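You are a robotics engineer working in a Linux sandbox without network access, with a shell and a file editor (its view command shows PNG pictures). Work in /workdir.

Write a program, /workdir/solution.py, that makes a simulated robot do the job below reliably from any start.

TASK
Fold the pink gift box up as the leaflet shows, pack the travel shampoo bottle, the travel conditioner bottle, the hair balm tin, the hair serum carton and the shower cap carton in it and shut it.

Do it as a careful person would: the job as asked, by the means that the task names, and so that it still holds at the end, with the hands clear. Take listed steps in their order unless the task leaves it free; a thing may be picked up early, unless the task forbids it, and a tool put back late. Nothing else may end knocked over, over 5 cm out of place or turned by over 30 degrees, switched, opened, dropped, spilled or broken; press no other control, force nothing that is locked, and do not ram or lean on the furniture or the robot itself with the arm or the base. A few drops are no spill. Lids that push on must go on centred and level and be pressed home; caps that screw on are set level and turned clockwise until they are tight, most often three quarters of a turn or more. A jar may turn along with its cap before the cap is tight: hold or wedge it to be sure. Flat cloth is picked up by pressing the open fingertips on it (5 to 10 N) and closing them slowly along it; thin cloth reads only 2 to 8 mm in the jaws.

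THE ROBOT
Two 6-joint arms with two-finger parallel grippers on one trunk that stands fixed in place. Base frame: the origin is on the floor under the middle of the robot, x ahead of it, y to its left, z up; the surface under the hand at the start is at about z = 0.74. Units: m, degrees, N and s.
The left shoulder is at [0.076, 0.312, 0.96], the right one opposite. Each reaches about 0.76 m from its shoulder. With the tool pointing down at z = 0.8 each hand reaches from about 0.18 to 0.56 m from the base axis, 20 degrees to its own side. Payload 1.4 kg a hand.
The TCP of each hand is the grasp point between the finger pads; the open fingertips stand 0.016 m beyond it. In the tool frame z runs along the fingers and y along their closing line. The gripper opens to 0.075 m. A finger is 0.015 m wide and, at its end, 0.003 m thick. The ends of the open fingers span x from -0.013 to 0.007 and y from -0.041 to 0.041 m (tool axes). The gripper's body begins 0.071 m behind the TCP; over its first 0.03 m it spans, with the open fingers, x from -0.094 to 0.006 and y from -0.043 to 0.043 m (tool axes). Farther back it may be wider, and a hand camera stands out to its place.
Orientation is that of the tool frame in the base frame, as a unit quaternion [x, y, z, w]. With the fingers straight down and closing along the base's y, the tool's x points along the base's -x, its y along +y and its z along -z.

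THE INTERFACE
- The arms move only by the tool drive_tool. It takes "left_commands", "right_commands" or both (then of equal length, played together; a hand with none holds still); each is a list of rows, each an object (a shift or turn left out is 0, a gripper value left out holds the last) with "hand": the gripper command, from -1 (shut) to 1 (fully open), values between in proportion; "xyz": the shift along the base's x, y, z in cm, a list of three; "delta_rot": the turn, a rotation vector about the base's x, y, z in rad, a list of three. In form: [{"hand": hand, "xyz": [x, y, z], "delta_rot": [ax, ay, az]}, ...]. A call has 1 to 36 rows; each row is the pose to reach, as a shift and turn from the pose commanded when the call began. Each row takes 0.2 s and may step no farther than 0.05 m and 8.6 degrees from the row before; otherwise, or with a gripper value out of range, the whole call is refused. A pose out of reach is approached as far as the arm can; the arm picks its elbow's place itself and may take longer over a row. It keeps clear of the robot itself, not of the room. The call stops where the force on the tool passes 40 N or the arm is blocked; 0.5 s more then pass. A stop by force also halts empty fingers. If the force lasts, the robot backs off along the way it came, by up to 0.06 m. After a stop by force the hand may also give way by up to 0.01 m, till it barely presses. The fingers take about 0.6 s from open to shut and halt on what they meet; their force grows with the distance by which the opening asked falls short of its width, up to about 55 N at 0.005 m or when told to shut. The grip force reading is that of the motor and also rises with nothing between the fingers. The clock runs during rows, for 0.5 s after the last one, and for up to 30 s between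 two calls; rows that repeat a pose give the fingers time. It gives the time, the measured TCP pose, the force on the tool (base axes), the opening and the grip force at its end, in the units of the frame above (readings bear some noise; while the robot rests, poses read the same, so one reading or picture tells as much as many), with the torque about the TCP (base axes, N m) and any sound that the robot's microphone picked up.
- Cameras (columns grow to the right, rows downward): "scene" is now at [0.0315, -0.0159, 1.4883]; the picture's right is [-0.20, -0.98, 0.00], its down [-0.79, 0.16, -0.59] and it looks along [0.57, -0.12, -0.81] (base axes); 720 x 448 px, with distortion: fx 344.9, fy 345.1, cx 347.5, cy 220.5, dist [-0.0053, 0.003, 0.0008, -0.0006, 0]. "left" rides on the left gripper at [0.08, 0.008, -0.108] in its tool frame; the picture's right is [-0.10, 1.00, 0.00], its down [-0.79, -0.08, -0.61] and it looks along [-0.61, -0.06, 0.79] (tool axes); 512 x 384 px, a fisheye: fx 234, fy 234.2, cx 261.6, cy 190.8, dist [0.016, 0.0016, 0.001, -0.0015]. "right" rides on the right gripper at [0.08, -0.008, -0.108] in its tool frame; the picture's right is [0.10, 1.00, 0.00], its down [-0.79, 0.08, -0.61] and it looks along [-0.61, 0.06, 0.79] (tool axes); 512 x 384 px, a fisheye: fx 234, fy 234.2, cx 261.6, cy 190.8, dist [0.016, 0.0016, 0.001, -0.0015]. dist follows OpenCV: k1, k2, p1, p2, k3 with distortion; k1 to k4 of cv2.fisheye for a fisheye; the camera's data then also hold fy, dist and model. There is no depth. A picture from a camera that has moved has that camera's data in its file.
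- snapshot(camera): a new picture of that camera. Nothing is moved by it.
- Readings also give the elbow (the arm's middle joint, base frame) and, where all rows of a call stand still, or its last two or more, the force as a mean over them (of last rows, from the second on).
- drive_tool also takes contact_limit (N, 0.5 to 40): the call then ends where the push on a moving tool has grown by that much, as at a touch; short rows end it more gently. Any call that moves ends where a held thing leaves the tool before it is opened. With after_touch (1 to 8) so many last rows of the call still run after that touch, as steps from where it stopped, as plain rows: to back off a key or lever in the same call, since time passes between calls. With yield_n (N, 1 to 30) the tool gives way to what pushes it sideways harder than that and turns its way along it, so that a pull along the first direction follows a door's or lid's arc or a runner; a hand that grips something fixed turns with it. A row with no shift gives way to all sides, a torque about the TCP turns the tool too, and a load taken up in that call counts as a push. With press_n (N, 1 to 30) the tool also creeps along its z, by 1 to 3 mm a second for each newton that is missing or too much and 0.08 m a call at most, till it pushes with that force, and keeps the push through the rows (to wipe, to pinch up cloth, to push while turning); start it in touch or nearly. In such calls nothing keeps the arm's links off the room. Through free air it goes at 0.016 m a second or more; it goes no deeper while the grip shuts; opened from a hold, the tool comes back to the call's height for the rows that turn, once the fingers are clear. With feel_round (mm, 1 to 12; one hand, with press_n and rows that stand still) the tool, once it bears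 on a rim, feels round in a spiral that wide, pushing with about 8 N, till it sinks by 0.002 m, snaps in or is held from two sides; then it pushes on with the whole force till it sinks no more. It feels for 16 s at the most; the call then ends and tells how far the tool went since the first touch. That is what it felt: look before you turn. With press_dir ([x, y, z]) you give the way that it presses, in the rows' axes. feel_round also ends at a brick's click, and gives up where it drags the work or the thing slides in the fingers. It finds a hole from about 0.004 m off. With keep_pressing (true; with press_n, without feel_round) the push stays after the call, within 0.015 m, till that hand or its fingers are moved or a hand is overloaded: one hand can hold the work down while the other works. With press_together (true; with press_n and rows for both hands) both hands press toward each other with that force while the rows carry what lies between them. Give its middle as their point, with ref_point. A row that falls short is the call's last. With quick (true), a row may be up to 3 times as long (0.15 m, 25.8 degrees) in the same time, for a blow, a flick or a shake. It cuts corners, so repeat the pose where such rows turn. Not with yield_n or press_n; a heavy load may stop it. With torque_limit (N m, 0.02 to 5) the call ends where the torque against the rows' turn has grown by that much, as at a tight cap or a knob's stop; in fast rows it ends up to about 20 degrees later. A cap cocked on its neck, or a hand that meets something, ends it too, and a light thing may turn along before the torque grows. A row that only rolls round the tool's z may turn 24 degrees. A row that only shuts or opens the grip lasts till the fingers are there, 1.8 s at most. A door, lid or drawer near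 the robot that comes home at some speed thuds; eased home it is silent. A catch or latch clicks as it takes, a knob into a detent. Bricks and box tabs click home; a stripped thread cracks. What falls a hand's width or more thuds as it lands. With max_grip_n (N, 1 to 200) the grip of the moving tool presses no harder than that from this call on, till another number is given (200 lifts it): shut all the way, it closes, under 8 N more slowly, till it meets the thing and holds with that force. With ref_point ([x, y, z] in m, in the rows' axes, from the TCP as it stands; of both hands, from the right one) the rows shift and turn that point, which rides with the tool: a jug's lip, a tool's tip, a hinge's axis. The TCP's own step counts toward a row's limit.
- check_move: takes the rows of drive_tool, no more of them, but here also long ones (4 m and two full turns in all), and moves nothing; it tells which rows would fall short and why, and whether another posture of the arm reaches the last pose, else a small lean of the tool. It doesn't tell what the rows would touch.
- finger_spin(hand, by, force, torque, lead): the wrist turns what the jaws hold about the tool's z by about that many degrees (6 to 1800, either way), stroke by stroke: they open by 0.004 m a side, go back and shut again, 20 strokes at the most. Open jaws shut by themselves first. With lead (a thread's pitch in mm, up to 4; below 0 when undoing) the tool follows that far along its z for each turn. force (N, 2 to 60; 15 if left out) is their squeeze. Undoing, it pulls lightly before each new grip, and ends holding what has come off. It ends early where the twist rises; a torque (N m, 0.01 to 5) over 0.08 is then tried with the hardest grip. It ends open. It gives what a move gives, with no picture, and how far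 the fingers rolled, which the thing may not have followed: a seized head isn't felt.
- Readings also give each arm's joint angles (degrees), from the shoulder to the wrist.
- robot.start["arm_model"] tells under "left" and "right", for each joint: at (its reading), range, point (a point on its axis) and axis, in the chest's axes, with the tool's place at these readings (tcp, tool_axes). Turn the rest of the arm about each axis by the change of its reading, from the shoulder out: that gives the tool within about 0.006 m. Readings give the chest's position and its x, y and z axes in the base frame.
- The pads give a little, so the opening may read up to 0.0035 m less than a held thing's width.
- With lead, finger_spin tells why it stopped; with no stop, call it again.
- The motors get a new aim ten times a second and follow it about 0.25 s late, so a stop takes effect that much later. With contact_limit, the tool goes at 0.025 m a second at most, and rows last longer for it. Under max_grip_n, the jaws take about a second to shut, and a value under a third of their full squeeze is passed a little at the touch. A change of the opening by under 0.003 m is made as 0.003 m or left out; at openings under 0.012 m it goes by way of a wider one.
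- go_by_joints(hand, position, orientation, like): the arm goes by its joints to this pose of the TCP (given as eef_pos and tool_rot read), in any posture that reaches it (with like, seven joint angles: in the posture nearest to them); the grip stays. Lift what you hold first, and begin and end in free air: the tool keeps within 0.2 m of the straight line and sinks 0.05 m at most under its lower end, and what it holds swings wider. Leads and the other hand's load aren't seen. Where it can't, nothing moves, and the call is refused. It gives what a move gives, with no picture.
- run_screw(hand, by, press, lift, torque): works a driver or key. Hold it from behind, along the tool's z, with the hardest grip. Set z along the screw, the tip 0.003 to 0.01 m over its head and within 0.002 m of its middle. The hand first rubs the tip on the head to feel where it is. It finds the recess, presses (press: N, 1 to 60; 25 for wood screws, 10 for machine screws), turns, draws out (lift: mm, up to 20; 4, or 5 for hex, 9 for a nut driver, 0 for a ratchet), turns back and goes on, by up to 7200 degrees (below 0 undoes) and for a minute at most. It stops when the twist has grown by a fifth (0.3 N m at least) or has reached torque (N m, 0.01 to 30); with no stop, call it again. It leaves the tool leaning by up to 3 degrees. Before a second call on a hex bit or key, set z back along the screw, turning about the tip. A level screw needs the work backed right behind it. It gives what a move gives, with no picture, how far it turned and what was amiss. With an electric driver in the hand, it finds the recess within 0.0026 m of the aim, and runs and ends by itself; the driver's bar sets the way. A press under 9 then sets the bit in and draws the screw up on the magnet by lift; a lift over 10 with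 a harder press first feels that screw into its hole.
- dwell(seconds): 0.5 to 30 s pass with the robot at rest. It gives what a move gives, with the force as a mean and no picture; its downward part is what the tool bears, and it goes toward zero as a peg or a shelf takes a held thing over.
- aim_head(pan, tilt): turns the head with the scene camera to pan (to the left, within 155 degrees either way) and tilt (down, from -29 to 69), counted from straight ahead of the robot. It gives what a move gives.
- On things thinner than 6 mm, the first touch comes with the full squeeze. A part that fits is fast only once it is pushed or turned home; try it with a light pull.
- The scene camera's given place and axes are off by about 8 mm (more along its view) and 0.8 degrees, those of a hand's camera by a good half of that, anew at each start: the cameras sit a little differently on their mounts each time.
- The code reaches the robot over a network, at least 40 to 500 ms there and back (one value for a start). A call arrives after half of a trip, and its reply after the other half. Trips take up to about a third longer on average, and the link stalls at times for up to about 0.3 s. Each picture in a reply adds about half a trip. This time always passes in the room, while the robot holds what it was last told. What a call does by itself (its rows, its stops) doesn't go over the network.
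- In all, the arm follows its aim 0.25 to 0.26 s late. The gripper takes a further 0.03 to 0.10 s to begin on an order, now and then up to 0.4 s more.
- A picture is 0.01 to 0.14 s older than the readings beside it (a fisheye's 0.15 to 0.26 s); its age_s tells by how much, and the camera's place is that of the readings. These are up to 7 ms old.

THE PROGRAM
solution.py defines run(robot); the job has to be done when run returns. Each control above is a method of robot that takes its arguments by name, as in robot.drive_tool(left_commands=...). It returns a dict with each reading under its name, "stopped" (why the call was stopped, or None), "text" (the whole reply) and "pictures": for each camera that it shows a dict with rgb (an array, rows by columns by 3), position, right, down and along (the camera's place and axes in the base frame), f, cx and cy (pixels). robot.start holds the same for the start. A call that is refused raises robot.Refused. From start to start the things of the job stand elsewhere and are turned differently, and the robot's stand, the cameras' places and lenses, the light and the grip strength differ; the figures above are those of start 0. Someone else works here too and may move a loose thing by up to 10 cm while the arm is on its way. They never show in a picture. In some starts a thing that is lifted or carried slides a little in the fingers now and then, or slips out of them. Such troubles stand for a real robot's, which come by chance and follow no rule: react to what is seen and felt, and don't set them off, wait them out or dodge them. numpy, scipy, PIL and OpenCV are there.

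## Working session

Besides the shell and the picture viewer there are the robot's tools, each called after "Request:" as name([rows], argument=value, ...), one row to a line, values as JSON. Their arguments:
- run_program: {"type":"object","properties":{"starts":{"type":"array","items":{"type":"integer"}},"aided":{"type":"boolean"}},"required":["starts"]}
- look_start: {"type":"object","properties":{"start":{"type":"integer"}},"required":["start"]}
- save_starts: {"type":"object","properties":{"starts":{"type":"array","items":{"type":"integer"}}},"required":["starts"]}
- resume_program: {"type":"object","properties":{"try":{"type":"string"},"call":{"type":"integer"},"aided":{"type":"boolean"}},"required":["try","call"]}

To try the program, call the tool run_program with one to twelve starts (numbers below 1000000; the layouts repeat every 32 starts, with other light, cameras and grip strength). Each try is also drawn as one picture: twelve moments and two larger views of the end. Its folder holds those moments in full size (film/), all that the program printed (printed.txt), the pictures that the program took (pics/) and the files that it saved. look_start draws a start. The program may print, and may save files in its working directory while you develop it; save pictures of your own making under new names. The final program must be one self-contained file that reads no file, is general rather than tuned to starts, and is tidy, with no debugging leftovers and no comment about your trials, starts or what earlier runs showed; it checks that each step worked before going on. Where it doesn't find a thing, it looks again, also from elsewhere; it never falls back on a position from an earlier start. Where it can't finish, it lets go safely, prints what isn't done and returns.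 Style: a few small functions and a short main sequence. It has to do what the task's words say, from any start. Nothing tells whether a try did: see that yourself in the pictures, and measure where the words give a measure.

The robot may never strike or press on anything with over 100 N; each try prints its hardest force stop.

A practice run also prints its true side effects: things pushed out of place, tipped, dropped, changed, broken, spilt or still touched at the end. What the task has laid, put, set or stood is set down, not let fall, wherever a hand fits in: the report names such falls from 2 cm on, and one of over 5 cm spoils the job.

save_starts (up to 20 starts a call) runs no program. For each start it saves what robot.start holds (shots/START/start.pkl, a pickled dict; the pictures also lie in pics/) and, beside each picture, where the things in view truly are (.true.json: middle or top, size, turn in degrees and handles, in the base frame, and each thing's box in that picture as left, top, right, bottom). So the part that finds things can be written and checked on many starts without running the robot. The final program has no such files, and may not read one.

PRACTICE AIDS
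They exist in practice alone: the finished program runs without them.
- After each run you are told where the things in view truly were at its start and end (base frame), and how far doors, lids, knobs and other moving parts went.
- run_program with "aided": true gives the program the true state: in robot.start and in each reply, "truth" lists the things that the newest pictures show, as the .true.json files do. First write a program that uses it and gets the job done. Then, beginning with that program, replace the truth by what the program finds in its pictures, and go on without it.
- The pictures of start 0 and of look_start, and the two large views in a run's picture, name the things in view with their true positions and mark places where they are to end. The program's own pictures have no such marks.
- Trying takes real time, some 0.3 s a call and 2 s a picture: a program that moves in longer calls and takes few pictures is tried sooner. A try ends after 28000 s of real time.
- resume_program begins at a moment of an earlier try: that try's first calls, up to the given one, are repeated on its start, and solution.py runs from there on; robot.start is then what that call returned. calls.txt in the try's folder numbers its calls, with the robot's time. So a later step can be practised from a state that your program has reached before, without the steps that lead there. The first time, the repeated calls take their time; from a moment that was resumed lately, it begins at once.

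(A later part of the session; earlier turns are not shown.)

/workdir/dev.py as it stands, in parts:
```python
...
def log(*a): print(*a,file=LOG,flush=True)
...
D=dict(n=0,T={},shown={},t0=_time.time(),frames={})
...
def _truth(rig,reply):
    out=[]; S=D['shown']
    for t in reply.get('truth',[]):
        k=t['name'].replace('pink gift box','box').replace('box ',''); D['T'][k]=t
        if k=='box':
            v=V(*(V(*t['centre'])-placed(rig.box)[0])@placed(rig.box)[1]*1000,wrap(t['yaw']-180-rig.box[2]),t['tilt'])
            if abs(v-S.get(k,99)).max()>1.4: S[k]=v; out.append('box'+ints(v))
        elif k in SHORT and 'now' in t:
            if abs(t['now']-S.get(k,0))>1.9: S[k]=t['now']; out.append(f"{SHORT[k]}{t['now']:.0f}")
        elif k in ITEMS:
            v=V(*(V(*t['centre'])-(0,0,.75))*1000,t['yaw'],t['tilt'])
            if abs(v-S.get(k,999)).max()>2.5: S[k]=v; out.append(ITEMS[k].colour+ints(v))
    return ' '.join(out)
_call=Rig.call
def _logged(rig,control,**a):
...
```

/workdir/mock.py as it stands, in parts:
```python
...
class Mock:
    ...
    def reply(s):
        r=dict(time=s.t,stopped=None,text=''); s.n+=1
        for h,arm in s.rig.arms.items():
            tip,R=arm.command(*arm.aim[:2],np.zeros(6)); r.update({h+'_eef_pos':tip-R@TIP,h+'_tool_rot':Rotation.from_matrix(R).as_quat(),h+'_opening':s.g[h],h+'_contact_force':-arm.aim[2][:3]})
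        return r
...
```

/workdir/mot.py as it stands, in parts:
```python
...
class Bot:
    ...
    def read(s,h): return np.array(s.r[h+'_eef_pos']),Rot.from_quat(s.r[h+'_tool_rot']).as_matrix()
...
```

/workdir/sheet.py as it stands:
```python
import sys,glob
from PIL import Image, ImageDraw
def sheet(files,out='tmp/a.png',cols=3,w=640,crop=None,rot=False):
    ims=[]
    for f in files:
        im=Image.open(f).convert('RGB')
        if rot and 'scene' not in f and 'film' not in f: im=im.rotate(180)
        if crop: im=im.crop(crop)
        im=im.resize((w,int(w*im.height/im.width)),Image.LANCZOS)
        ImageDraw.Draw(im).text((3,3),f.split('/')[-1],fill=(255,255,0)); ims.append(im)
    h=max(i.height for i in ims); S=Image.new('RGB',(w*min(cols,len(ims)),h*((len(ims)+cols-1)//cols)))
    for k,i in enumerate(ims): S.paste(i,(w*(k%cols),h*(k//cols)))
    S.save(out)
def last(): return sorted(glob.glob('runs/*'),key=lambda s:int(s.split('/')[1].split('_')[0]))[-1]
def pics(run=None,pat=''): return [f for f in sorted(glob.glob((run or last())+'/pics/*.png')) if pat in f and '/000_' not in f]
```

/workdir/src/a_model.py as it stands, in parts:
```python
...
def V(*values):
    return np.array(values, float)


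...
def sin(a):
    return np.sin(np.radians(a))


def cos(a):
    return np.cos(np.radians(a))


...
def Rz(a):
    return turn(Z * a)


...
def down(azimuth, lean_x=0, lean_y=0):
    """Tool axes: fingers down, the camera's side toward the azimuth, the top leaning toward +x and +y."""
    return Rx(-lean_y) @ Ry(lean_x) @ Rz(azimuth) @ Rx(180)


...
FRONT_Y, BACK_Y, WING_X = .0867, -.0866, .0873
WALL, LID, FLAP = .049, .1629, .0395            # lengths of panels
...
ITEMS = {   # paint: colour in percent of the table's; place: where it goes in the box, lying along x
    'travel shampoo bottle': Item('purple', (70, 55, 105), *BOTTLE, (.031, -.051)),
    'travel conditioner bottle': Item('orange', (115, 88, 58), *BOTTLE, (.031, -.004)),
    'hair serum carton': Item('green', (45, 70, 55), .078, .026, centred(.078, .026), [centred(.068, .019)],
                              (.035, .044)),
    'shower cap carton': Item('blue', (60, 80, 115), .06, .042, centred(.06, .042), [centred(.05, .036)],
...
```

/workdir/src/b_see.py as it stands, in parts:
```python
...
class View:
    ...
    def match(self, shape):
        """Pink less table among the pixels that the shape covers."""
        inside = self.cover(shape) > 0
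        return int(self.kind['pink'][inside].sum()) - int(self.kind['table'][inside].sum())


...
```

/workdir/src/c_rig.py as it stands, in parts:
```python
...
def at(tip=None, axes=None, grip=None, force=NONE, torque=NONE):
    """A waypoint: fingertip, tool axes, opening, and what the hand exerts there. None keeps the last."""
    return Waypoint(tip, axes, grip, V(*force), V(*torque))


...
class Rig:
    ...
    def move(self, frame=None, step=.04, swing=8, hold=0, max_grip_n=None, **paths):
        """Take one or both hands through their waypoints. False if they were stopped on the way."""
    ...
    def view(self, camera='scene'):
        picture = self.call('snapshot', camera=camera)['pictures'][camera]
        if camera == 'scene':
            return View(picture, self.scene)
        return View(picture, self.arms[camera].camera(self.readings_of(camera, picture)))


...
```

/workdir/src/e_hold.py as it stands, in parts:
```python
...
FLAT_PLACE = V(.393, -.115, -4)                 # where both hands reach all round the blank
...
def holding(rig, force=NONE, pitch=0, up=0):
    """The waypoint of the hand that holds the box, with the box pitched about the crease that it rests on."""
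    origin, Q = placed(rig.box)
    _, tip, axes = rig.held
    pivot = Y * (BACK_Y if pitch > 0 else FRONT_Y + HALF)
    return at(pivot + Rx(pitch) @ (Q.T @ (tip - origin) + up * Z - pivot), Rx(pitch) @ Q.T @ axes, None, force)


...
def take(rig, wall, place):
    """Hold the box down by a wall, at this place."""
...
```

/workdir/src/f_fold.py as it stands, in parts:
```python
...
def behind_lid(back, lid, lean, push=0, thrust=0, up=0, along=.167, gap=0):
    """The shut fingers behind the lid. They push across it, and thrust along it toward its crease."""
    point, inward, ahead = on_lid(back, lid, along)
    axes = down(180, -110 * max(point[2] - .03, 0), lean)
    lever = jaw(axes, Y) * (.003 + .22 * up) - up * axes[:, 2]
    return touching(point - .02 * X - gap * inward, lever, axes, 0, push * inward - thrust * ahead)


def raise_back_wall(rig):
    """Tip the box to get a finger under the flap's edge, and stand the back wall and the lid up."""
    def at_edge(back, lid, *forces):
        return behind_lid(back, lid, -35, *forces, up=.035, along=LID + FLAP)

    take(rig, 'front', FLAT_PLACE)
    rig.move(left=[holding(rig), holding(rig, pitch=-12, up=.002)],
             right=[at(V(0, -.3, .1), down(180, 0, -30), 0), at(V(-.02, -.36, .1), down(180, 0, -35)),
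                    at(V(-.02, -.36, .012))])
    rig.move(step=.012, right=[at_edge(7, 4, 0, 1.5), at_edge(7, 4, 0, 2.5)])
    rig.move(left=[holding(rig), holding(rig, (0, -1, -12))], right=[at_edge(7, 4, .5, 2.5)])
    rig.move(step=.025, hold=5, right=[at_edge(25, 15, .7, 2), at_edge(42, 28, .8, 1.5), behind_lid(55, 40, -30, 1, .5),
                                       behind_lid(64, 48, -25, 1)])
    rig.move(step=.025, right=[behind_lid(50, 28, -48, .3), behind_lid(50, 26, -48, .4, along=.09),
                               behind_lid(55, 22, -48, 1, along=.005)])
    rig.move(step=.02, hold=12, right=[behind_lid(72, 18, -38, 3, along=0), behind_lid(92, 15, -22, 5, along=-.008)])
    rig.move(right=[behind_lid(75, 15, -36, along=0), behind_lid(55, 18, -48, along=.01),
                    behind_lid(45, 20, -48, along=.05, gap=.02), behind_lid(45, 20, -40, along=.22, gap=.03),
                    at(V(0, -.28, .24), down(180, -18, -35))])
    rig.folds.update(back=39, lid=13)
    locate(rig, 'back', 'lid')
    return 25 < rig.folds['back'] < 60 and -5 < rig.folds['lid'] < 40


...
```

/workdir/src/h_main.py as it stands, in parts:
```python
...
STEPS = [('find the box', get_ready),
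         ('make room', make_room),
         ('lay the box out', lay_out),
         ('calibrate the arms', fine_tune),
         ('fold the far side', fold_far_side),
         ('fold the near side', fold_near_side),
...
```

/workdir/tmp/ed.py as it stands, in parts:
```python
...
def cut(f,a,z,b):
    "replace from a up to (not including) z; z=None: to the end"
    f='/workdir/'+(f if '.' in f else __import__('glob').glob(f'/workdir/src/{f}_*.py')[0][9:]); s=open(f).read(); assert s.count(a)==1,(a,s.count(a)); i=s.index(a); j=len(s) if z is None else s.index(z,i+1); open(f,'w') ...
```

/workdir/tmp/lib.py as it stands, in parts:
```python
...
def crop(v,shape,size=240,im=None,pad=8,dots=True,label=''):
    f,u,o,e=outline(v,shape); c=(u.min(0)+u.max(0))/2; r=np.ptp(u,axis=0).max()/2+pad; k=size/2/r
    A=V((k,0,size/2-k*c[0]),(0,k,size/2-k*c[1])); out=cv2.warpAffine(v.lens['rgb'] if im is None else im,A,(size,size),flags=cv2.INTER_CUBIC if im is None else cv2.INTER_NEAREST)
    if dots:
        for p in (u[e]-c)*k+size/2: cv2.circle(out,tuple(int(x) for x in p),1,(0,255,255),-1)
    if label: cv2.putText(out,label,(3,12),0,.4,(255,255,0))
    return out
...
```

```bash
cd /workdir; ./lg 072 34 11; ./lg 072 34 19 | head -32; ./lg 072 31 11;  ./lg 072 31 19 | head -40
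```

```text
== 11 raise the back wall call 241 robot 479s
242 raise_1422 l[-4 4 -5]F[-1 0 0]o9 r[-2 0 2]F[0 0 0]o0 | box[-6 4 22 1 11] LID-1
243 raise_1425 r[-4 9 1]F[1 -2 -1]o0
244 raise_1426 l[-6 5 -8]F[0 -3 -10]o9 r[-4 9 1]F[-1 0 0]o0 | box[-6 2 1 1 0] LID6
245 raise_1427 r[4 1 3]F[0 1 0]o0 | LID42
246 raise_1429 r[0 0 2]F[0 3 -1]o0 | BW41 LID56
247 raise_1431 r[2 9 11]F[-1 5 -6]o0 | BW91 LID25 LB91
248 raise_1432 r[-1 2 0]F[-2 1 0]o0 | BW42 LB89
 = locate err[7 -1 -1] BW48/42 LID30/25
== -> True RS90 LS89 RF90 LF90 RB94 LB89 FW90 WT80 IW100 BW42 LID25
== 19 shut the lid call 381 robot 764s
 = locate err[7 1 0] 
384 take:1092 l[-6 4 -4]F[2 0 0]o38
385 set_gr642 l[-6 3 -5]F[0 0 -2]o9 | box[-8 1 1 0 0] white[341 -33 3 5 0] blue[351 37 2 176 0]
386 take:1094 l[-7 3 -5]F[1 0 -10]o9
 = locate err[7 1 0] 
388 travel669 r[-1 0 -1]F[2 0 1]o75 | box[-7 -1 1 0 0]
389 lift_l1561 l[-6 7 -6]F[-2 1 2]o9 r[0 -1 -4]F[-1 0 0]o75 | box[-7 7 10 1 6] purple[421 -51 16 -3 6] orange[425 -5 12 177 6] white[343 -25 14 6 6] green[433 42 8 177 6] blue[352 45 7 177 6]
390 lift_l1563 r[2 -3 1]F[-2 3 -1]o75 | LW96 LID16
391 lift_l1564 l[-7 4 -5]F[1 -2 -10]o9 r[-1 5 3]F[0 1 0]o75 | box[-5 3 1 1 0] purple[423 -56 3 -3 0] orange[426 -10 3 177 0] white[344 -31 3 6 0] green[434 38 3 177 0] blue[353 40 2 177 0] LID14
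392 lift_l1565 r[0 3 1]F[1 -1 1]o75 | LID35
393 swing_1578 r[-1 3 0]F[-1 1 0]o75 | LID54
394 swing_1579 r[-1 1 0]F[2 1 -2]o36 | LID73
395 releas1070 l[-5 5 -4]F[0 0 1]o9
396 set_gr642 l[-5 4 -4]F[0 -1 0]o35
397 releas1072 l[-1 1 -3]F[0 -1 1]o35
398 swing_1582 l[1 0 -2]F[-1 0 0]o74 | LB91
399 swing_1585 r[8 -2 12]F[3 3 -4]o36 | box[-2 19 1 3 0] purple[429 -32 3 5 0] orange[431 7 3 179 0] white[350 -16 3 9 0] green[437 55 3 179 0] blue[356 53 2 180 0]
400 swing_1585 r[14 1 31]a5F[2 5 -8]o40 | box[5 41 1 5 0] purple[439 -2 3 8 0] orange[438 34 3 -172 0] white[358 4 3 10 0] green[443 78 3 -179 0] blue[362 73 2 -179 0]
401 swing_1587 r[-1 0 -4]F[1 0 0]o75 | LW98 LID35
402 stand_1130 l[0 0 -1]F[-1 -1 0]o74
403 stand_1130 l[-1 1 -3]F[1 1 1]o74
404 stand_1130 l[0 0 -1]F[1 1 0]o74
405 travel669 l[-2 0 1]F[0 1 0]o74 | LB89 BW12
 = recognise 0 {'back': 4, 'lid': 4, 'flap': 65}
== -> False RS90 LS89 RF90 LF90 RB94 LB89 FW90 WT80 IW99 BW12 LID35 RW98 LW98 FL65
408 view:689 scene | box[-7 -1 1 0 0]
 = locate err[7 1 0] 
== 19 shut the lid call 408 robot 811s
 = locate err[7 3 3] 
411 take:1092 l[-5 3 -3]F[-1 0 0]o38 | box[-7 -3 1 -3 0]
412 set_gr642 l[-6 3 -3]F[1 0 -1]o9 | box[-4 3 1 0 0] purple[442 6 3 10 0] orange[441 46 3 -167 0] white[359 10 3 10 0] green[445 86 3 -176 0] blue[363 78 2 -176 0]
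== 11 raise the back wall call 265 robot 538s
266 raise_1422 l[-3 3 -5]F[0 1 0]o9 r[0 -2 2]F[0 0 0]o0 | box[-3 5 24 0 11]
267 raise_1425 r[-4 8 -1]F[-2 2 2]o0
268 raise_1426 l[-4 7 -9]F[0 -1 -9]o9 r[-4 9 0]F[1 1 0]o0 | box[-2 5 1 0 0] LID6
269 raise_1427 r[4 1 5]F[0 1 0]o0 | LID36
270 raise_1429 r[1 0 4]F[1 1 -1]o0 | BW50 LID20
271 raise_1431 r[0 9 8]F[1 5 -4]o0 | BW90 LB91
272 raise_1432 r[-2 2 -1]F[1 -2 1]o0 | LID17
 = locate err[3 0 -1] BW39/90 LID17/17
== -> True RS89 LS89 RF90 LF90 RB92 LB91 FW90 WT80 IW100 BW90 LID17
== 19 shut the lid call 410 robot 840s
 = locate err[4 -3 0] 
413 take:1092 l[-4 4 -4]F[0 0 0]o38
414 set_gr642 l[-4 4 -4]F[-1 0 -1]o9 | box[-5 7 1 -1 0] purple[427 -55 3 -5 0] orange[429 -9 3 175 0] white[346 -30 3 -140 0] green[437 38 3 -4 0] blue[364 40 2 176 0]
415 take:1094 l[-4 4 -5]F[1 -2 -10]o9
 = locate err[4 -3 1] 
417 settle649 r[0 0 0]F[0 0 0]o75 | box[-4 3 1 -1 0]
419 lift_l1561 l[-5 10 -6]F[-1 0 2]o9 r[1 -2 -2]F[0 1 0]o75 | box[-4 12 8 0 4] purple[428 -45 14 -4 4] orange[429 1 10 176 4] white[347 -21 12 -139 4] green[437 48 7 -4 4] blue[364 49 6 176 4] IW102 WT79 LID6
420 lift_l1563 r[-1 2 -1]F[0 1 0]o75
421 lift_l1564 l[-5 8 -5]F[2 -3 -10]o9 r[-1 5 2]F[1 0 0]o75 | box[-2 9 1 0 0] purple[428 -50 3 -4 0] orange[430 -4 3 176 0] white[348 -26 3 -139 0] green[437 43 3 -4 0] blue[365 44 2 176 0]
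422 lift_l1565 r[0 4 1]F[0 1 0]o75 | LID21
423 swing_1578 r[0 2 -1]F[0 0 -1]o75 | LID30
424 swing_1579 r[-3 0 -3]F[2 1 -1]o36 | FL76 LID35
425 releas1070 l[-4 6 -3]F[-2 0 1]o9
426 set_gr642 l[-3 6 -3]F[0 -1 1]o35
427 releas1072 l[0 3 -3]F[0 1 1]o35
428 swing_1582 l[0 -1 -1]F[-2 0 1]o75
429 swing_1585 r[-3 1 -3]F[0 0 -1]o36 | LID37
430 swing_1585 r[-3 -1 -2]F[0 -1 0]o40 | FL67 LID44
431 swing_1585 r[-3 -6 -4]F[0 1 -1]o40 | LID57
432 swing_1585 r[-2 -1 -2]F[-1 0 -2]o30 | LID68
 = locate err[4 -3 0] 
434 tuck_f1615 l[-2 -1 -3]F[2 0 -1]o67 | box[-4 2 1 0 0]
435 tuck_f1616 r[0 3 3]F[0 1 0]o0 | BW90
436 lead_f1600 l[-2 -1 -3]F[-2 0 0]o62 r[0 3 3]F[0 2 -1]o0 | FL76 LID71
437 lead_f1600 l[-3 -1 -6]F[-1 -1 -1]o56 r[0 4 3]F[1 2 1]o0 | FL93
438 lead_f1600 l[-3 -2 -5]F[0 -3 -1]o52 r[0 4 3]F[0 4 -1]o0 | FL106 LID73
439 lead_f1600 l[-3 -3 -5]F[-2 -2 -1]o52 r[0 4 3]F[1 5 -1]o0 | LID76
440 lead_f1600 l[-3 -3 -3]F[-1 -2 0]o52 r[0 4 3]F[-1 3 -1]o0 | LID79
441 lead_f1600 l[-3 -3 -1]F[0 -2 -2]o52 r[0 4 3]F[0 4 -1]o0
442 lead_f1600 l[-3 -2 -1]F[-1 -2 0]o52 r[0 4 3]F[0 4 -1]o0 | LID83
443 tuck_f1620 l[-1 0 -2]F[-1 0 -1]o62 r[1 4 2]F[1 0 0]o0 | box[-5 7 1 -1 0] purple[426 -47 3 -6 0] orange[429 -1 3 175 0] white[346 -22 3 -140 0] blue[364 49 2 175 0] RB89 BW87 FL91
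444 tuck_f1622 l[-1 2 -4]F[0 1 -9]o59 | RB92 BW90 FL88 LID93
445 tuck_f1623 l[-2 2 -4]F[0 0 -9]o59 r[2 9 4]F[1 1 -1]o0
446 tuck_f1624 l[-1 1 -3]F[1 0 0]o59 r[-1 0 -1]F[0 -1 0]o0 | BW88
447 stand_1130 l[0 0 0]F[-1 0 1]o59 r[0 0 0]F[0 0 0]o0
448 stand_1130 l[0 1 -4]F[0 0 0]o59 r[-2 0 -2]F[-2 0 0]o0
449 stand_1130 l[1 0 -1]F[-1 1 0]o59 r[0 1 -1]F[-2 -1 1]o0
 = find_items none
 = recognise 0 {'back': 90, 'lid': 90, 'flap': 90}
```

```bash
cd /workdir; cat > tmp/q1.py <<'E'
import glob,re,sys
for d in sorted(glob.glob('runs/07[012]_start*')):
    L=open(d+'/log.txt').read().split('\n'); lid=0; bw=0; step=None; out={}; n19=0
    for l in L:
        if m:=re.match(r'== (\d+) ',l):
            step=int(m[1]); n19+=step==19
        if l.startswith('==') or l.startswith('  ='): continue
        if '|' in l:
            t=l.split('|')[1]
            if m:=re.search(r'LID(-?\d+)',t): lid=int(m[1])
            b=re.search(r'BW(-?\d+)',t)
            if (step==11 and 'raise_back' in l and 'view' not in l and 'take' not in l) or (step==19 and n19==1 and re.search('(lift_lid|swing_lid_over):',l) and ' r[' in l) or (step==14 and 'fold_flap:' in l) or (step in(12,13) and 'roll_wing:' in l):
                out.setdefault(step,[]).append(f"{lid}"+(f"/{b[1]}" if b else ''))
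    print(d[5:],' | '.join(' '.join(v[2:] if k==11 else v[:9]) for k,v in out.items() if k in (11,12,19)))
E
python3 tmp/q1.py
```

```text
070_start11 6 36 56/40 62 62/26 | 27 27 30 32 32 27
070_start12 6 6 36 50/44 50/72 22/30 | 22 22 25 28 26 21 | 4 12 12 30 43 48 54 54 58
070_start16 
070_start17 7 29 40/51 38/81 18 | 18 18 18 23 23 18 | 4 10 10 24 34 40 45 45 57
070_start18 6 32 45/47 38/80 20/35 | 20 20 20 25 25 20
070_start19 6 74 85/14 111/16 55/5 53 53 53 85 92/10 112/14 60/5 | 60 60 60 56 56 56 | 7 17 17 66 66 66 66 66 66
071_start20 6 40 22/49 19/90 17/40 | 17 17 17 20 20 17 | 4 10 10 21 30 37 40 44 58
071_start21 6 38 19/51 19/90 16/40 | 16 16 18 22 22 16 | 4 4 7 18 25 31 31 44 58
071_start22 6 42 38/43 28/89 28/39 | 28 28 25 22 22 22 | 4 13 13 29 43 50 56 58 64
071_start23 6 46 25/47 23/90 20/40 | 20 20 20 22 22 22 | 4 10 10 21 30 37 40 44 57
071_start24 7 21 9/56 9/90 7/38 | 7 7 11 15 15 7 | 3 3 5 13 17 21 32 43 57
071_start25 7 21 9/57 9/90 9 | 9 9 13 13 13 7 | 3 3 5 14 17 21 32 44 57
071_start26 6 31 14/51 14/90 14/38 | 12 12 14 16 16 12 | 3 3 6 18 24 30 30 44 58
071_start27 6 47 32/44 24/90 24/40 | 24 22 22 22 20 20 | 5 12 12 26 38 47 51 51 58
072_start28 6 43 23/48 21/91 21/40 | 18 18 18 18 18 18 | 4 9 9 20 28 34 34 44 57
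072_start29 6 39 20/47 18/90 18/40 | 18 16 16 21 21 17 | 4 6 6 19 26 32 32 43 57
072_start30 6 43 23/44 20/90 20/40 | 20 18 18 22 22 19
072_start31 6 36 20/50 20/90 17 | 17 17 17 20 20 17 | 6 6 6 21 30 35 37 44 57
072_start32 7 35 19/51 19/90 15/39 | 15 15 15 20 20 15 | 6 9 9 20 28 35 38 44 57
072_start33 6 44 42/43 28/89 28/40 | 28 28 25 22 22 22 | 7 11 11 31 47 53 58 58 58
072_start34 6 42 56/41 25/91 25/42 | 35 35 26 19 19 27 | 5 16 14 35 54 73 73 73 35
072_start35 6 37/72 18/49 18/90 15/39 | 15 15 15 19 19 15 | 4 8 8 18 24 30 30 43 57
072_start36 6 43 23/50 20/90 20/40 | 18 18 18 22 22 18 | 4 9 9 20 28 35 38 44 58
072_start37 6 43 29/47 24/90 20/40 | 20 20 20 24 24 21 | 4 4 8 24 35 41 44 44 58
072_start38 6 41 21/49 21/90 18/40 | 18 18 18 21 21 18 | 6 9 9 19 27 33 35 43 57
072_start52 6 39 20/50 20/91 16/40 | 16 16 16 20 20 16 | 4 4 7 20 28 34 34 44 57
```

```bash
cd /workdir
python3 - <<'E'
s=open('dev.py').read()
s=s.replace("""        elif k in ITEMS:""","""        elif k in ITEMS:""")
s=s.replace("""    return ' '.join(out)
_call""","""    t,b=D['T'].get('lid'),D['T'].get('box')
    if t and b and t in reply.get('truth',[]):
        p=Rz(b['yaw']-180).T@(V(*t['centre'])-b['centre']); a=np.arange(-20,110,.5)
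        v=a[np.hypot(BACK_Y-WALL*cos(a)-.0815*cos(a+t['now'])-p[1],WALL*sin(a)+.0815*sin(a+t['now'])-p[2]).argmin()]-b['tilt']
        if abs(v-S.get('bw',0))>1.9: S['bw']=v; out.append(f'bw{v:.0f}')
    return ' '.join(out)
_call""")
open('dev.py','w').write(s)
E
cat > tmp/x.py <<'E'
def raise_back_wall(rig):
    def at_edge(back, lid, *forces):
        return behind_lid(back, lid, -35, *forces, up=.035, along=LID + FLAP)
    take(rig, 'front', FLAT_PLACE)
    rig.move(left=[holding(rig), holding(rig, pitch=-12, up=.002)],
             right=[at(V(0, -.3, .1), down(180, 0, -30), 0), at(V(-.02, -.36, .1), down(180, 0, -35)),
                    at(V(-.02, -.36, .012))])
    rig.move(step=.012, right=[at_edge(7, 4, 0, 1.5), at_edge(7, 4, 0, 2.5)])
    rig.move(left=[holding(rig), holding(rig, (0, -1, -12))], right=[at_edge(7, 4, .5, 2.5)])
    for w in [at_edge(25, 15, .7, 2), at_edge(42, 28, .8, 1.5), behind_lid(55, 40, -30, 1, .5),behind_lid(64, 48, -25, 1),behind_lid(50, 28, -48, .3)]:
        rig.move(step=.025, right=[w])
    rig.view()
    for a in np.arange(.155,.08,-.012):
        rig.move(step=.025, right=[behind_lid(50, 27, -48, .35,along=a)])
        if abs(a-.143)<.002 or abs(a-.119)<.002: rig.view('right'); rig.view('left'); rig.view()
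    return True
STEPS[11]=(STEPS[11][0],raise_back_wall)
E
./mk -x tmp/x.py -r '072:34:11:12'
```

```text
runs/072_start34 call 241 time 479
```

Request:
resume_program(try="072_start34", call=241, aided=true)

```text
start 34: the program ran to its end; ended at 503 s after 22 calls; force stops 0; side effects: care box front is still touched; care box inner is still touched; care box lid is still touched; picture: runs/075_start34/film.png
truly, at the start (base frame, m): pink gift box middle [0.405, -0.216, 0.741], turned -142.0 degrees; travel shampoo bottle middle [0.409, 0.049, 0.75], turned -15.0 degrees; pink gift box inside top [0.406, -0.217, 0.743], turned -142.0 degrees; travel conditioner bottle middle [0.402, 0.155, 0.75], turned -165.0 degrees; hair balm tin middle [0.522, 0.046, 0.75], turned 54.0 degrees; hair serum carton middle [0.623, -0.026, 0.75], turned 170.0 degrees; shower cap carton middle [0.55, 0.176, 0.749], turned 145.0 degrees; pink gift box front wall middle [0.336, -0.128, 0.741], turned to -0.0 degrees (shut 90.0, open 0.0); pink gift box wall top middle [0.319, -0.106, 0.741], turned to -0.0 degrees (shut 90.0, open 0.0); pink gift box right front ear middle [0.244, -0.199, 0.741], turned to -0.0 degrees (shut 90.0, open 0.0); pink gift box right side middle [0.313, -0.287, 0.741], turned to 0.0 degrees (shut 90.0, open 0.0); pink gift box inner wall middle [0.302, -0.084, 0.741], turned to 0.0 degrees (shut 90.0, open 0.0); pink gift box left front ear middle [0.427, -0.055, 0.741], turned to -0.0 degrees (shut 90.0, open 0.0); pink gift box left side middle [0.496, -0.144, 0.741], turned to 0.0 degrees (shut 90.0, open 0.0); pink gift box back wall middle [0.473, -0.303, 0.741], turned to -0.0 degrees (shut 90.0, open 0.0); pink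 gift box right back ear middle [0.382, -0.374, 0.741], turned to 0.0 degrees (shut 90.0, open 0.0)
truly, at the end (base frame, m): pink gift box middle [0.386, -0.108, 0.741], turned 176.0 degrees; travel shampoo bottle middle [0.369, 0.19, 0.75], turned -90.0 degrees; pink gift box inside top [0.386, -0.11, 0.743], turned 176.0 degrees; travel conditioner bottle middle [0.294, 0.19, 0.75], turned 91.0 degrees; hair balm tin middle [0.45, 0.169, 0.75], turned -8.0 degrees; hair serum carton middle [0.437, 0.255, 0.75], turned 90.0 degrees; shower cap carton middle [0.55, 0.176, 0.749], turned 145.0 degrees; pink gift box right front ear middle [0.329, -0.021, 0.766], turned to 89.8 degrees (shut 90.0, open 0.0); pink gift box lid middle [0.376, -0.247, 0.851], turned to 45.3 degrees (shut 90.0, open 0.0); pink gift box inner wall middle [0.391, -0.028, 0.767], turned to 100.3 degrees (shut 90.0, open 0.0); pink gift box front wall middle [0.392, -0.022, 0.766], turned to 90.3 degrees (shut 90.0, open 0.0); pink gift box wall top middle [0.392, -0.026, 0.791], turned to 80.2 degrees (shut 90.0, open 0.0); pink gift box right lid wing middle [0.27, -0.24, 0.854], turned to 1.2 degrees (shut 90.0, open 0.0); pink gift box lid flap middle [0.375, -0.262, 0.951], turned to 1.2 degrees (shut 90.0, open 0.0); pink gift box right side middle [0.294, -0.102, 0.766], turned to 89.9 degrees (shut 90.0, open 0.0); pink gift box back wall middle [0.378, -0.215, 0.756], turned to 35.8 degrees (shut 90.0, open 0.0)
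truly, parts that move: pink gift box front wall turns from 90 (shut) to 0 (open) degrees: -0 at the start, -0 to 90.4 on the way, 90.3 at the end; pink gift box wall top turns from 90 (shut) to 0 (open) degrees: -0 at the start, -0 to 80.3 on the way, 80.2 at the end; pink gift box right front ear turns from 90 (shut) to 0 (open) degrees: -0 at the start, -0 to 89.9 on the way, 89.8 at the end; pink gift box right side turns from 90 (shut) to 0 (open) degrees: 0 at the start, 0 to 90 on the way, 89.9 at the end; pink gift box inner wall turns from 90 (shut) to 0 (open) degrees: 0 at the start, 0 to 100.5 on the way, 100.3 at the end; pink gift box left front ear turns from 90 (shut) to 0 (open) degrees: -0 at the start, -0 to 89.9 on the way, 89.8 at the end; pink gift box left side turns from 90 (shut) to 0 (open) degrees: 0 at the start, 0 to 88.8 on the way, 88.8 at the end; pink gift box back wall turns from 90 (shut) to 0 (open) degrees: -0 at the start, -0 to 35.8 on the way, 35.8 at the end
```

```bash
cd /workdir; ./lg 075 34 11; ls runs/075*/pics
```

```text
== 11 raise the back wall call 241 robot 479s
242 raise_1709 l[-4 4 -6]F[-1 1 0]o9 r[-2 -1 2]F[1 0 0]o0 | box[-7 4 21 1 11] bw4
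243 raise_1712 r[-4 8 1]F[-1 0 0]o0
244 raise_1713 l[-6 6 -7]F[-3 0 -10]o9 r[-3 8 1]F[0 1 0]o0 | box[-6 3 1 1 0] LID6 bw6
245 raise_1715 r[-3 1 -4]F[1 2 0]o0 | FL3 LID15 bw22
246 raise_1715 r[-2 -2 -4]F[-2 2 -1]o0 | LID34 bw35
247 raise_1715 r[3 -1 0]F[0 1 0]o0 | LID37 bw55
248 raise_1715 r[2 1 3]F[1 1 -1]o0 | LID42 bw68
249 raise_1715 r[1 -1 -2]F[1 0 0]o0 | LID27 bw49
251 raise_1718 r[1 2 7]F[2 1 -2]o0 | LID35 bw43
252 raise_1718 r[0 4 13]F[2 1 -4]o0 | LID47 bw34
256 raise_1718 r[1 4 14]F[1 -1 -5]o0 | LID67 bw18
257 raise_1718 r[2 2 6]F[-1 1 -2]o0 | LID48 bw34
261 raise_1718 r[0 1 3]F[0 1 0]o0
262 raise_1718 r[0 0 2]F[0 0 -1]o0 | LID45
263 raise_1718 r[0 1 3]F[1 -1 -1]o0 | BW36 bw36
== -> True RS90 LS89 RF90 LF90 LB89 FW90 WT80 IW100 BW36 LID45
== end robot 503s from 21:45:40
284_scene.json
284_scene.png
293_scene.json
293_scene.png
296_right.json
296_right.png
297_left.json
297_left.png
298_scene.json
298_scene.png
301_right.json
301_right.png
302_left.json
302_left.png
303_scene.json
303_scene.png
```

```bash
cd /workdir; python3 -c "
from PIL import Image
a=[Image.open('runs/075_start34/pics/'+f) for f in ('296_right.png','298_scene.png')]
b=a[1].crop((340,100,596,292)).resize((512,384),Image.BICUBIC)
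im=Image.new('RGB',(1024,384)); im.paste(a[0],(0,0)); im.paste(b,(512,0)); im.save('tmp/a.png')"
```

```text
(no output)
```

View /workdir/tmp/a.png

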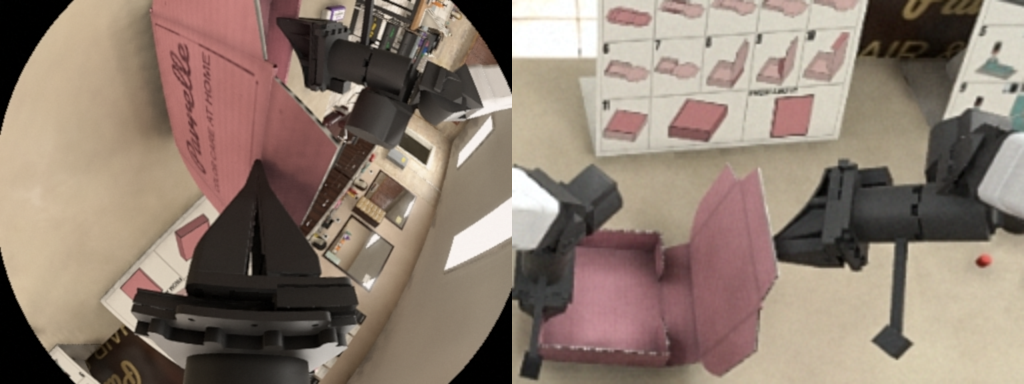

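```bash
cd /workdir; cat > tmp/x.py <<'E'
def raise_back_wall(rig):
    def at_edge(back, lid, *forces):
        return behind_lid(back, lid, -35, *forces, up=.058, along=LID + FLAP)
    take(rig, 'front', FLAT_PLACE)
    rig.move(left=[holding(rig), holding(rig, pitch=-17, up=.002)],
             right=[at(V(0, -.3, .13), down(180, 0, -30), 0), at(V(-.02, -.36, .13), down(180, -6, -35)),
                    at(V(-.02, -.355, .025))])
    rig.move(step=.012, right=[at_edge(13, 8, 0, 1.5), at_edge(13, 8, 0, 2.2)])
    rig.view('right')
    rig.move(left=[holding(rig), holding(rig, (0, -1, -12))], right=[at_edge(13, 8, .6, 2.2)])
    for w in [at_edge(25, 15, .7, 2), at_edge(42, 26, .8, 1), behind_lid(58, 30, -32, 1, along=.14),behind_lid(70, 35, -27, 1.1, along=.138),behind_lid(52, 24, -48, .3, along=.135)]:
        rig.move(step=.025, right=[w]); rig.view('right')
    rig.view()
    for a in np.arange(.12,.01,-.02):
        rig.move(step=.025, right=[behind_lid(52, 24, -48, .35,along=a)])
    return True
STEPS[11]=(STEPS[11][0],raise_back_wall)
E
./mk -x tmp/x.py -r '072:34:11:12'
```

```text
runs/072_start34 call 241 time 479
```

Request:
resume_program(try="072_start34", call=241, aided=true)

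```text
start 34: the program ran to its end; ended at 502 s after 21 calls; force stops 0; side effects: care box front is still touched; care box inner is still touched; care box lid is still touched; picture: runs/076_start34/film.png
truly, at the start (base frame, m): pink gift box middle [0.405, -0.216, 0.741], turned -142.0 degrees; travel shampoo bottle middle [0.409, 0.049, 0.75], turned -15.0 degrees; pink gift box inside top [0.406, -0.217, 0.743], turned -142.0 degrees; travel conditioner bottle middle [0.402, 0.155, 0.75], turned -165.0 degrees; hair balm tin middle [0.522, 0.046, 0.75], turned 54.0 degrees; hair serum carton middle [0.623, -0.026, 0.75], turned 170.0 degrees; shower cap carton middle [0.55, 0.176, 0.749], turned 145.0 degrees; pink gift box front wall middle [0.336, -0.128, 0.741], turned to -0.0 degrees (shut 90.0, open 0.0); pink gift box wall top middle [0.319, -0.106, 0.741], turned to -0.0 degrees (shut 90.0, open 0.0); pink gift box right front ear middle [0.244, -0.199, 0.741], turned to -0.0 degrees (shut 90.0, open 0.0); pink gift box right side middle [0.313, -0.287, 0.741], turned to 0.0 degrees (shut 90.0, open 0.0); pink gift box inner wall middle [0.302, -0.084, 0.741], turned to 0.0 degrees (shut 90.0, open 0.0); pink gift box left front ear middle [0.427, -0.055, 0.741], turned to -0.0 degrees (shut 90.0, open 0.0); pink gift box left side middle [0.496, -0.144, 0.741], turned to 0.0 degrees (shut 90.0, open 0.0); pink gift box back wall middle [0.473, -0.303, 0.741], turned to -0.0 degrees (shut 90.0, open 0.0); pink gift box right back ear middle [0.382, -0.374, 0.741], turned to 0.0 degrees (shut 90.0, open 0.0)
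truly, at the end (base frame, m): pink gift box middle [0.386, -0.111, 0.741], turned 176.0 degrees; travel shampoo bottle middle [0.369, 0.19, 0.75], turned -90.0 degrees; pink gift box inside top [0.386, -0.113, 0.743], turned 176.0 degrees; travel conditioner bottle middle [0.294, 0.19, 0.75], turned 91.0 degrees; hair balm tin middle [0.45, 0.169, 0.75], turned -8.0 degrees; hair serum carton middle [0.437, 0.255, 0.75], turned 90.0 degrees; shower cap carton middle [0.55, 0.176, 0.749], turned 145.0 degrees; pink gift box right front ear middle [0.33, -0.024, 0.766], turned to 89.6 degrees (shut 90.0, open 0.0); pink gift box inner wall middle [0.391, -0.031, 0.767], turned to 100.4 degrees (shut 90.0, open 0.0); pink gift box front wall middle [0.392, -0.025, 0.766], turned to 90.0 degrees (shut 90.0, open 0.0); pink gift box wall top middle [0.392, -0.028, 0.791], turned to 80.1 degrees (shut 90.0, open 0.0); pink gift box lid middle [0.375, -0.261, 0.854], turned to 17.1 degrees (shut 90.0, open 0.0); pink gift box back wall middle [0.379, -0.213, 0.76], turned to 49.5 degrees (shut 90.0, open 0.0); pink gift box right back ear middle [0.316, -0.188, 0.766], turned to 93.7 degrees (shut 90.0, open 0.0); pink gift box right lid wing middle [0.27, -0.255, 0.857], turned to 1.2 degrees (shut 90.0, open 0.0); pink gift box right side middle [0.295, -0.105, 0.766], turned to 89.9 degrees (shut 90.0, open 0.0)
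truly, parts that move: pink gift box front wall turns from 90 (shut) to 0 (open) degrees: -0 at the start, -0 to 90.4 on the way, 90 at the end; pink gift box wall top turns from 90 (shut) to 0 (open) degrees: -0 at the start, -0 to 80.3 on the way, 80.1 at the end; pink gift box right front ear turns from 90 (shut) to 0 (open) degrees: -0 at the start, -0 to 89.9 on the way, 89.6 at the end; pink gift box right side turns from 90 (shut) to 0 (open) degrees: 0 at the start, 0 to 90 on the way, 89.9 at the end; pink gift box inner wall turns from 90 (shut) to 0 (open) degrees: 0 at the start, 0 to 100.5 on the way, 100.4 at the end; pink gift box left front ear turns from 90 (shut) to 0 (open) degrees: -0 at the start, -0 to 89.6 on the way, 89.6 at the end; pink gift box left side turns from 90 (shut) to 0 (open) degrees: 0 at the start, 0 to 88.8 on the way, 88.8 at the end; pink gift box back wall turns from 90 (shut) to 0 (open) degrees: -0 at the start, -0 to 53 on the way, 49.5 at the end
```

```bash
cd /workdir; ./lg 076 34 11; python3 -c "
import glob
from sheet import sheet
sheet(sorted(glob.glob('runs/076_start34/pics/*right.png'))[-6:],cols=3,w=400,crop=(60,20,460,320))"
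```

```text
== 11 raise the back wall call 241 robot 479s
242 raise_1709 l[-4 4 -5]F[-1 1 0]o9 r[-2 -2 2]F[1 0 0]o0 | box[-6 6 29 1 16] RB94
243 raise_1712 r[-2 1 -1]F[0 1 0]o0 | bw8
245 raise_1714 l[-6 3 -7]F[-3 0 -9]o9 r[-3 4 0]F[0 1 0]o0 | box[-6 0 2 1 0] LID11 bw12
246 raise_1716 r[-2 0 -4]F[-2 2 0]o0 | FL3 LID16 bw24
248 raise_1716 r[-1 -1 -3]F[-1 1 0]o0 | LID32 bw36
250 raise_1716 r[2 0 0]F[1 0 1]o0 | bw56
252 raise_1716 r[-1 1 -1]F[1 1 0]o0 | bw72
254 raise_1716 r[0 0 -1]F[1 0 1]o0 | LID21 bw53
257 raise_1719 r[1 0 1]F[2 -1 0]o0
258 raise_1719 r[1 0 1]F[1 0 1]o0
259 raise_1719 r[1 -1 2]F[0 0 1]o0 | BW53
260 raise_1719 r[-1 -2 1]F[1 0 0]o0
261 raise_1719 r[0 -2 2]F[2 1 0]o0 | LID19
262 raise_1719 r[0 -3 1]F[2 1 0]o0 | BW50 bw50
== -> True RS90 LS89 RF90 LF90 RB94 LB89 FW90 WT80 IW100 BW50 LID17
== end robot 502s from 21:49:12
```

View /workdir/tmp/a.png

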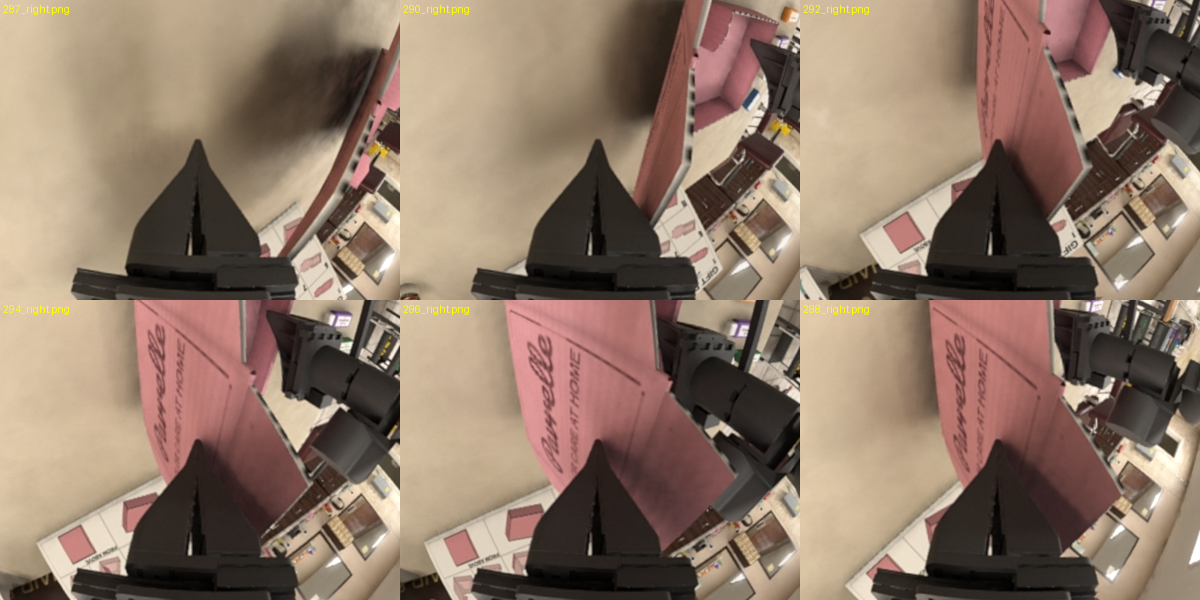

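```bash
cd /workdir; cat tmp/ed.py; python3 - <<'E'
import sys; sys.path.insert(0,'tmp')
from ed import *
cut('f',"    def at_edge(back, lid, *forces):\n        return behind_lid","    rig.move(step=.02, hold=12, right=[behind_lid(72",'''    def at_edge(back, lid, *forces):
        return behind_lid(back, lid, -35, *forces, up=.058, along=LID + FLAP)

    take(rig, 'front', FLAT_PLACE)
    rig.move(left=[holding(rig), holding(rig, pitch=-17, up=.002)],
             right=[at(V(0, -.3, .13), down(180, 0, -30), 0), at(V(-.02, -.36, .13), down(180, -6, -35)),
                    at(V(-.02, -.355, .025))])
    rig.move(step=.012, right=[at_edge(13, 8, 0, 1.5), at_edge(13, 8, 0, 2.2)])
    rig.move(left=[holding(rig), holding(rig, (0, -1, -12))], right=[at_edge(13, 8, .6, 2.2)])
    rig.move(step=.025, hold=3, right=[at_edge(25, 15, .7, 2), at_edge(43, 24, .8, .8),
                                       behind_lid(58, 30, -32, 1, along=.14), behind_lid(70, 35, -27, 1.1, along=.138)])
    rig.move(step=.025, right=[behind_lid(52, 24, -48, .3, along=.135), behind_lid(52, 24, -48, .4, along=.07),
                               behind_lid(55, 20, -48, 1, along=.005)])
''')
E
sed -n '/^def raise_back_wall/,/^def roll_wing/p' src/f_fold.py; grep -c "left the tool" runs/07[012]*/log.txt; grep -H "left the tool" runs/07[012]*/log.txt | grep -E "put|grasp|pick" | cut -c1-250; cat tmp/p1.py
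```

```text
def sub(f,a,b):
    f='/workdir/'+(f if '.' in f else __import__('glob').glob(f'/workdir/src/{f}_*.py')[0][9:]); s=open(f).read(); assert s.count(a)==1,(a,s.count(a)); open(f,'w').write(s.replace(a,b))
def cut(f,a,z,b):
    "replace from a up to (not including) z; z=None: to the end"
    f='/workdir/'+(f if '.' in f else __import__('glob').glob(f'/workdir/src/{f}_*.py')[0][9:]); s=open(f).read(); assert s.count(a)==1,(a,s.count(a)); i=s.index(a); j=len(s) if z is None else s.index(z,i+1); open(f,'w').write(s[:i]+b+s[j:])
def raise_back_wall(rig):
    """Tip the box to get a finger under the flap's edge, and stand the back wall and the lid up."""
    def at_edge(back, lid, *forces):
        return behind_lid(back, lid, -35, *forces, up=.058, along=LID + FLAP)

    take(rig, 'front', FLAT_PLACE)
    rig.move(left=[holding(rig), holding(rig, pitch=-17, up=.002)],
             right=[at(V(0, -.3, .13), down(180, 0, -30), 0), at(V(-.02, -.36, .13), down(180, -6, -35)),
                    at(V(-.02, -.355, .025))])
    rig.move(step=.012, right=[at_edge(13, 8, 0, 1.5), at_edge(13, 8, 0, 2.2)])
    rig.move(left=[holding(rig), holding(rig, (0, -1, -12))], right=[at_edge(13, 8, .6, 2.2)])
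    rig.move(step=.025, hold=3, right=[at_edge(25, 15, .7, 2), at_edge(43, 24, .8, .8),
                                       behind_lid(58, 30, -32, 1, along=.14), behind_lid(70, 35, -27, 1.1, along=.138)])
    rig.move(step=.025, right=[behind_lid(52, 24, -48, .3, along=.135), behind_lid(52, 24, -48, .4, along=.07),
                               behind_lid(55, 20, -48, 1, along=.005)])
    rig.move(step=.02, hold=12, right=[behind_lid(72, 18, -38, 3, along=0), behind_lid(92, 15, -22, 5, along=-.008)])
    rig.move(right=[behind_lid(75, 15, -36, along=0), behind_lid(55, 18, -48, along=.01),
                    behind_lid(45, 20, -48, along=.05, gap=.02), behind_lid(45, 20, -40, along=.22, gap=.03),
                    at(V(0, -.28, .24), down(180, -18, -35))])
    rig.folds.update(back=39, lid=13)
    locate(rig, 'back', 'lid')
    return 25 < rig.folds['back'] < 60 and -5 < rig.folds['lid'] < 40


def roll_wing(rig, s):
runs/070_start11/log.txt:0
runs/070_start12/log.txt:0
runs/070_start16/log.txt:2
runs/070_start17/log.txt:1
runs/070_start18/log.txt:1
runs/070_start19/log.txt:1
runs/071_start20/log.txt:0
runs/071_start21/log.txt:0
runs/071_start22/log.txt:1
runs/071_start23/log.txt:0
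runs/071_start24/log.txt:0
runs/071_start25/log.txt:0
runs/071_start26/log.txt:0
runs/071_start27/log.txt:0
runs/072_start28/log.txt:0
runs/072_start29/log.txt:0
runs/072_start30/log.txt:2
runs/072_start31/log.txt:1
runs/072_start32/log.txt:0
runs/072_start33/log.txt:0
runs/072_start34/log.txt:0
runs/072_start35/log.txt:0
runs/072_start36/log.txt:0
runs/072_start37/log.txt:0
runs/072_start38/log.txt:0
runs/072_start52/log.txt:0
runs/070_start19/log.txt:340 642s pick>grasp:924  l[0 1 -1]a0F[1 0 0]o14 | purple[311 214 0 -148 0] STOP stopped in row 3 (left hand): the held thing left the tool; the commanded pose i
runs/072_start30/log.txt:332 660s pack>put:941  l[-16 55 2]a19F[-2 2 0]o34 | white[328 63 52 -121 6] STOP stopped in row 7 (left hand): the held thing left the tool; the commanded pose i
runs/072_start30/log.txt:438 857s pick>grasp:923  l[-2 0 -4]a0F[-3 1 0]o3 | green[524 159 0 -104 0] STOP stopped in row 3 (left hand): the held thing left the tool; the commanded pose i
runs/072_start31/log.txt:352 726s pick>grasp:923  l[-1 1 -1]a0F[-2 1 1]o38 |  STOP stopped in row 3 (left hand): the held thing left the tool; the commanded pose i
exec(open('/workdir/tmp/lib.py').read())
for run in sorted(glob.glob('runs/07[0-9]_*')) if len(sys.argv)<2 else sorted(glob.glob(f'runs/{sys.argv[1]}_*')):
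    try: n=[r for r in recs(run) if r[0]=='state' and r[1]==19][0][2]
    except IndexError: continue
    L=[r for r in recs(run) if r[0]=='loc' and r[1]>=n][0]; T=L[5]; b=T['box']; Q=Rz(-(b['yaw']-180))[:2,:2]; out=[]
    for name,it in ITEMS.items():
        t=T[name]; p=Q@(V(*t['centre'][:2])-V(*b['centre'][:2])); e=(p-it.place)*1000
        out.append(f"{it.colour[0]}{e[0]:4.0f}{e[1]:4.0f}")
    print(run[5:],'  '.join(out),' box err',((L[2][:2]-b['centre'][:2])*1000).round())
```

```bash
cd /workdir; python3 tmp/p1.py 072; python3 tmp/p1.py 071; ./lg 072 35 18 | grep -B12 -A6 -E "blue\[3[34]" | head -60
```

```text
072_start28 p   4   0  o   3   2  g   3   3  b   4   1  w  -2   2  box err [-3. -2.]
072_start29 p  -0   1  o   1   2  g  -0  -0  b   2  -0  w  -0  -1  box err [-9.  3.]
072_start31 p   2   2  o   1   2  g   2   1  b  10  -0  w   2   1  box err [ 4. -3.]
072_start32 p   1   1  o  -1  -0  g   0   0  b   1  -1  w   1  -1  box err [-2.  3.]
072_start33 p   2   1  o   0   1  g   0  -0  b   3  -1  w   0  -1  box err [ -5. -12.]
072_start34 p   0   2  o   0   0  g   2  -0  b   1  -1  w   1   1  box err [7. 1.]
072_start35 p  -1   2  o   1   1  g   1   2  b -13  -1  w  -1   1  box err [-11.  -0.]
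072_start36 p   2   1  o   2   1  g   1   1  b   2  -0  w  -3   0  box err [ 1. -2.]
072_start37 p  -0   2  o   2   1  g   2   2  b   4   1  w -15  14  box err [-0. -9.]
072_start38 p   1   0  o   0  -1  g   0  -0  b   2  -3  w   3  -2  box err [ 0. -7.]
072_start52 p   2   4  o   2   2  g  -4  -0  b   4   1  w   3  -0  box err [3. 4.]
071_start20 p  -0   1  o  -1   2  g  -9  -1  b   1  -0  w  -1  -1  box err [-1. -1.]
071_start21 p  -1  -0  o   1   1  g   1   1  b   2  -1  w   0  -2  box err [-3.  8.]
071_start22 p  -1   2  o   1   1  g   1  -0  b   2  -0  w   0   0  box err [1. 5.]
071_start23 p  -0   2  o   3  -0  g   1  -1  b  -1  -1  w   1   0  box err [ -2. -12.]
071_start24 p  -1   1  o   0   1  g   2   1  b   3  -1  w   1  -0  box err [0. 8.]
071_start25 p   1  -0  o  -1   1  g  -1   2  b   1  -1  w   1   2  box err [ 3. 10.]
071_start26 p   4   1  o   1   1  g  -0   2  b   4   0  w  -5  -1  box err [-4.  8.]
071_start27 p   2   0  o   0   1  g   0  -0  b   1  -0  w   0  -1  box err [-1.  2.]
```

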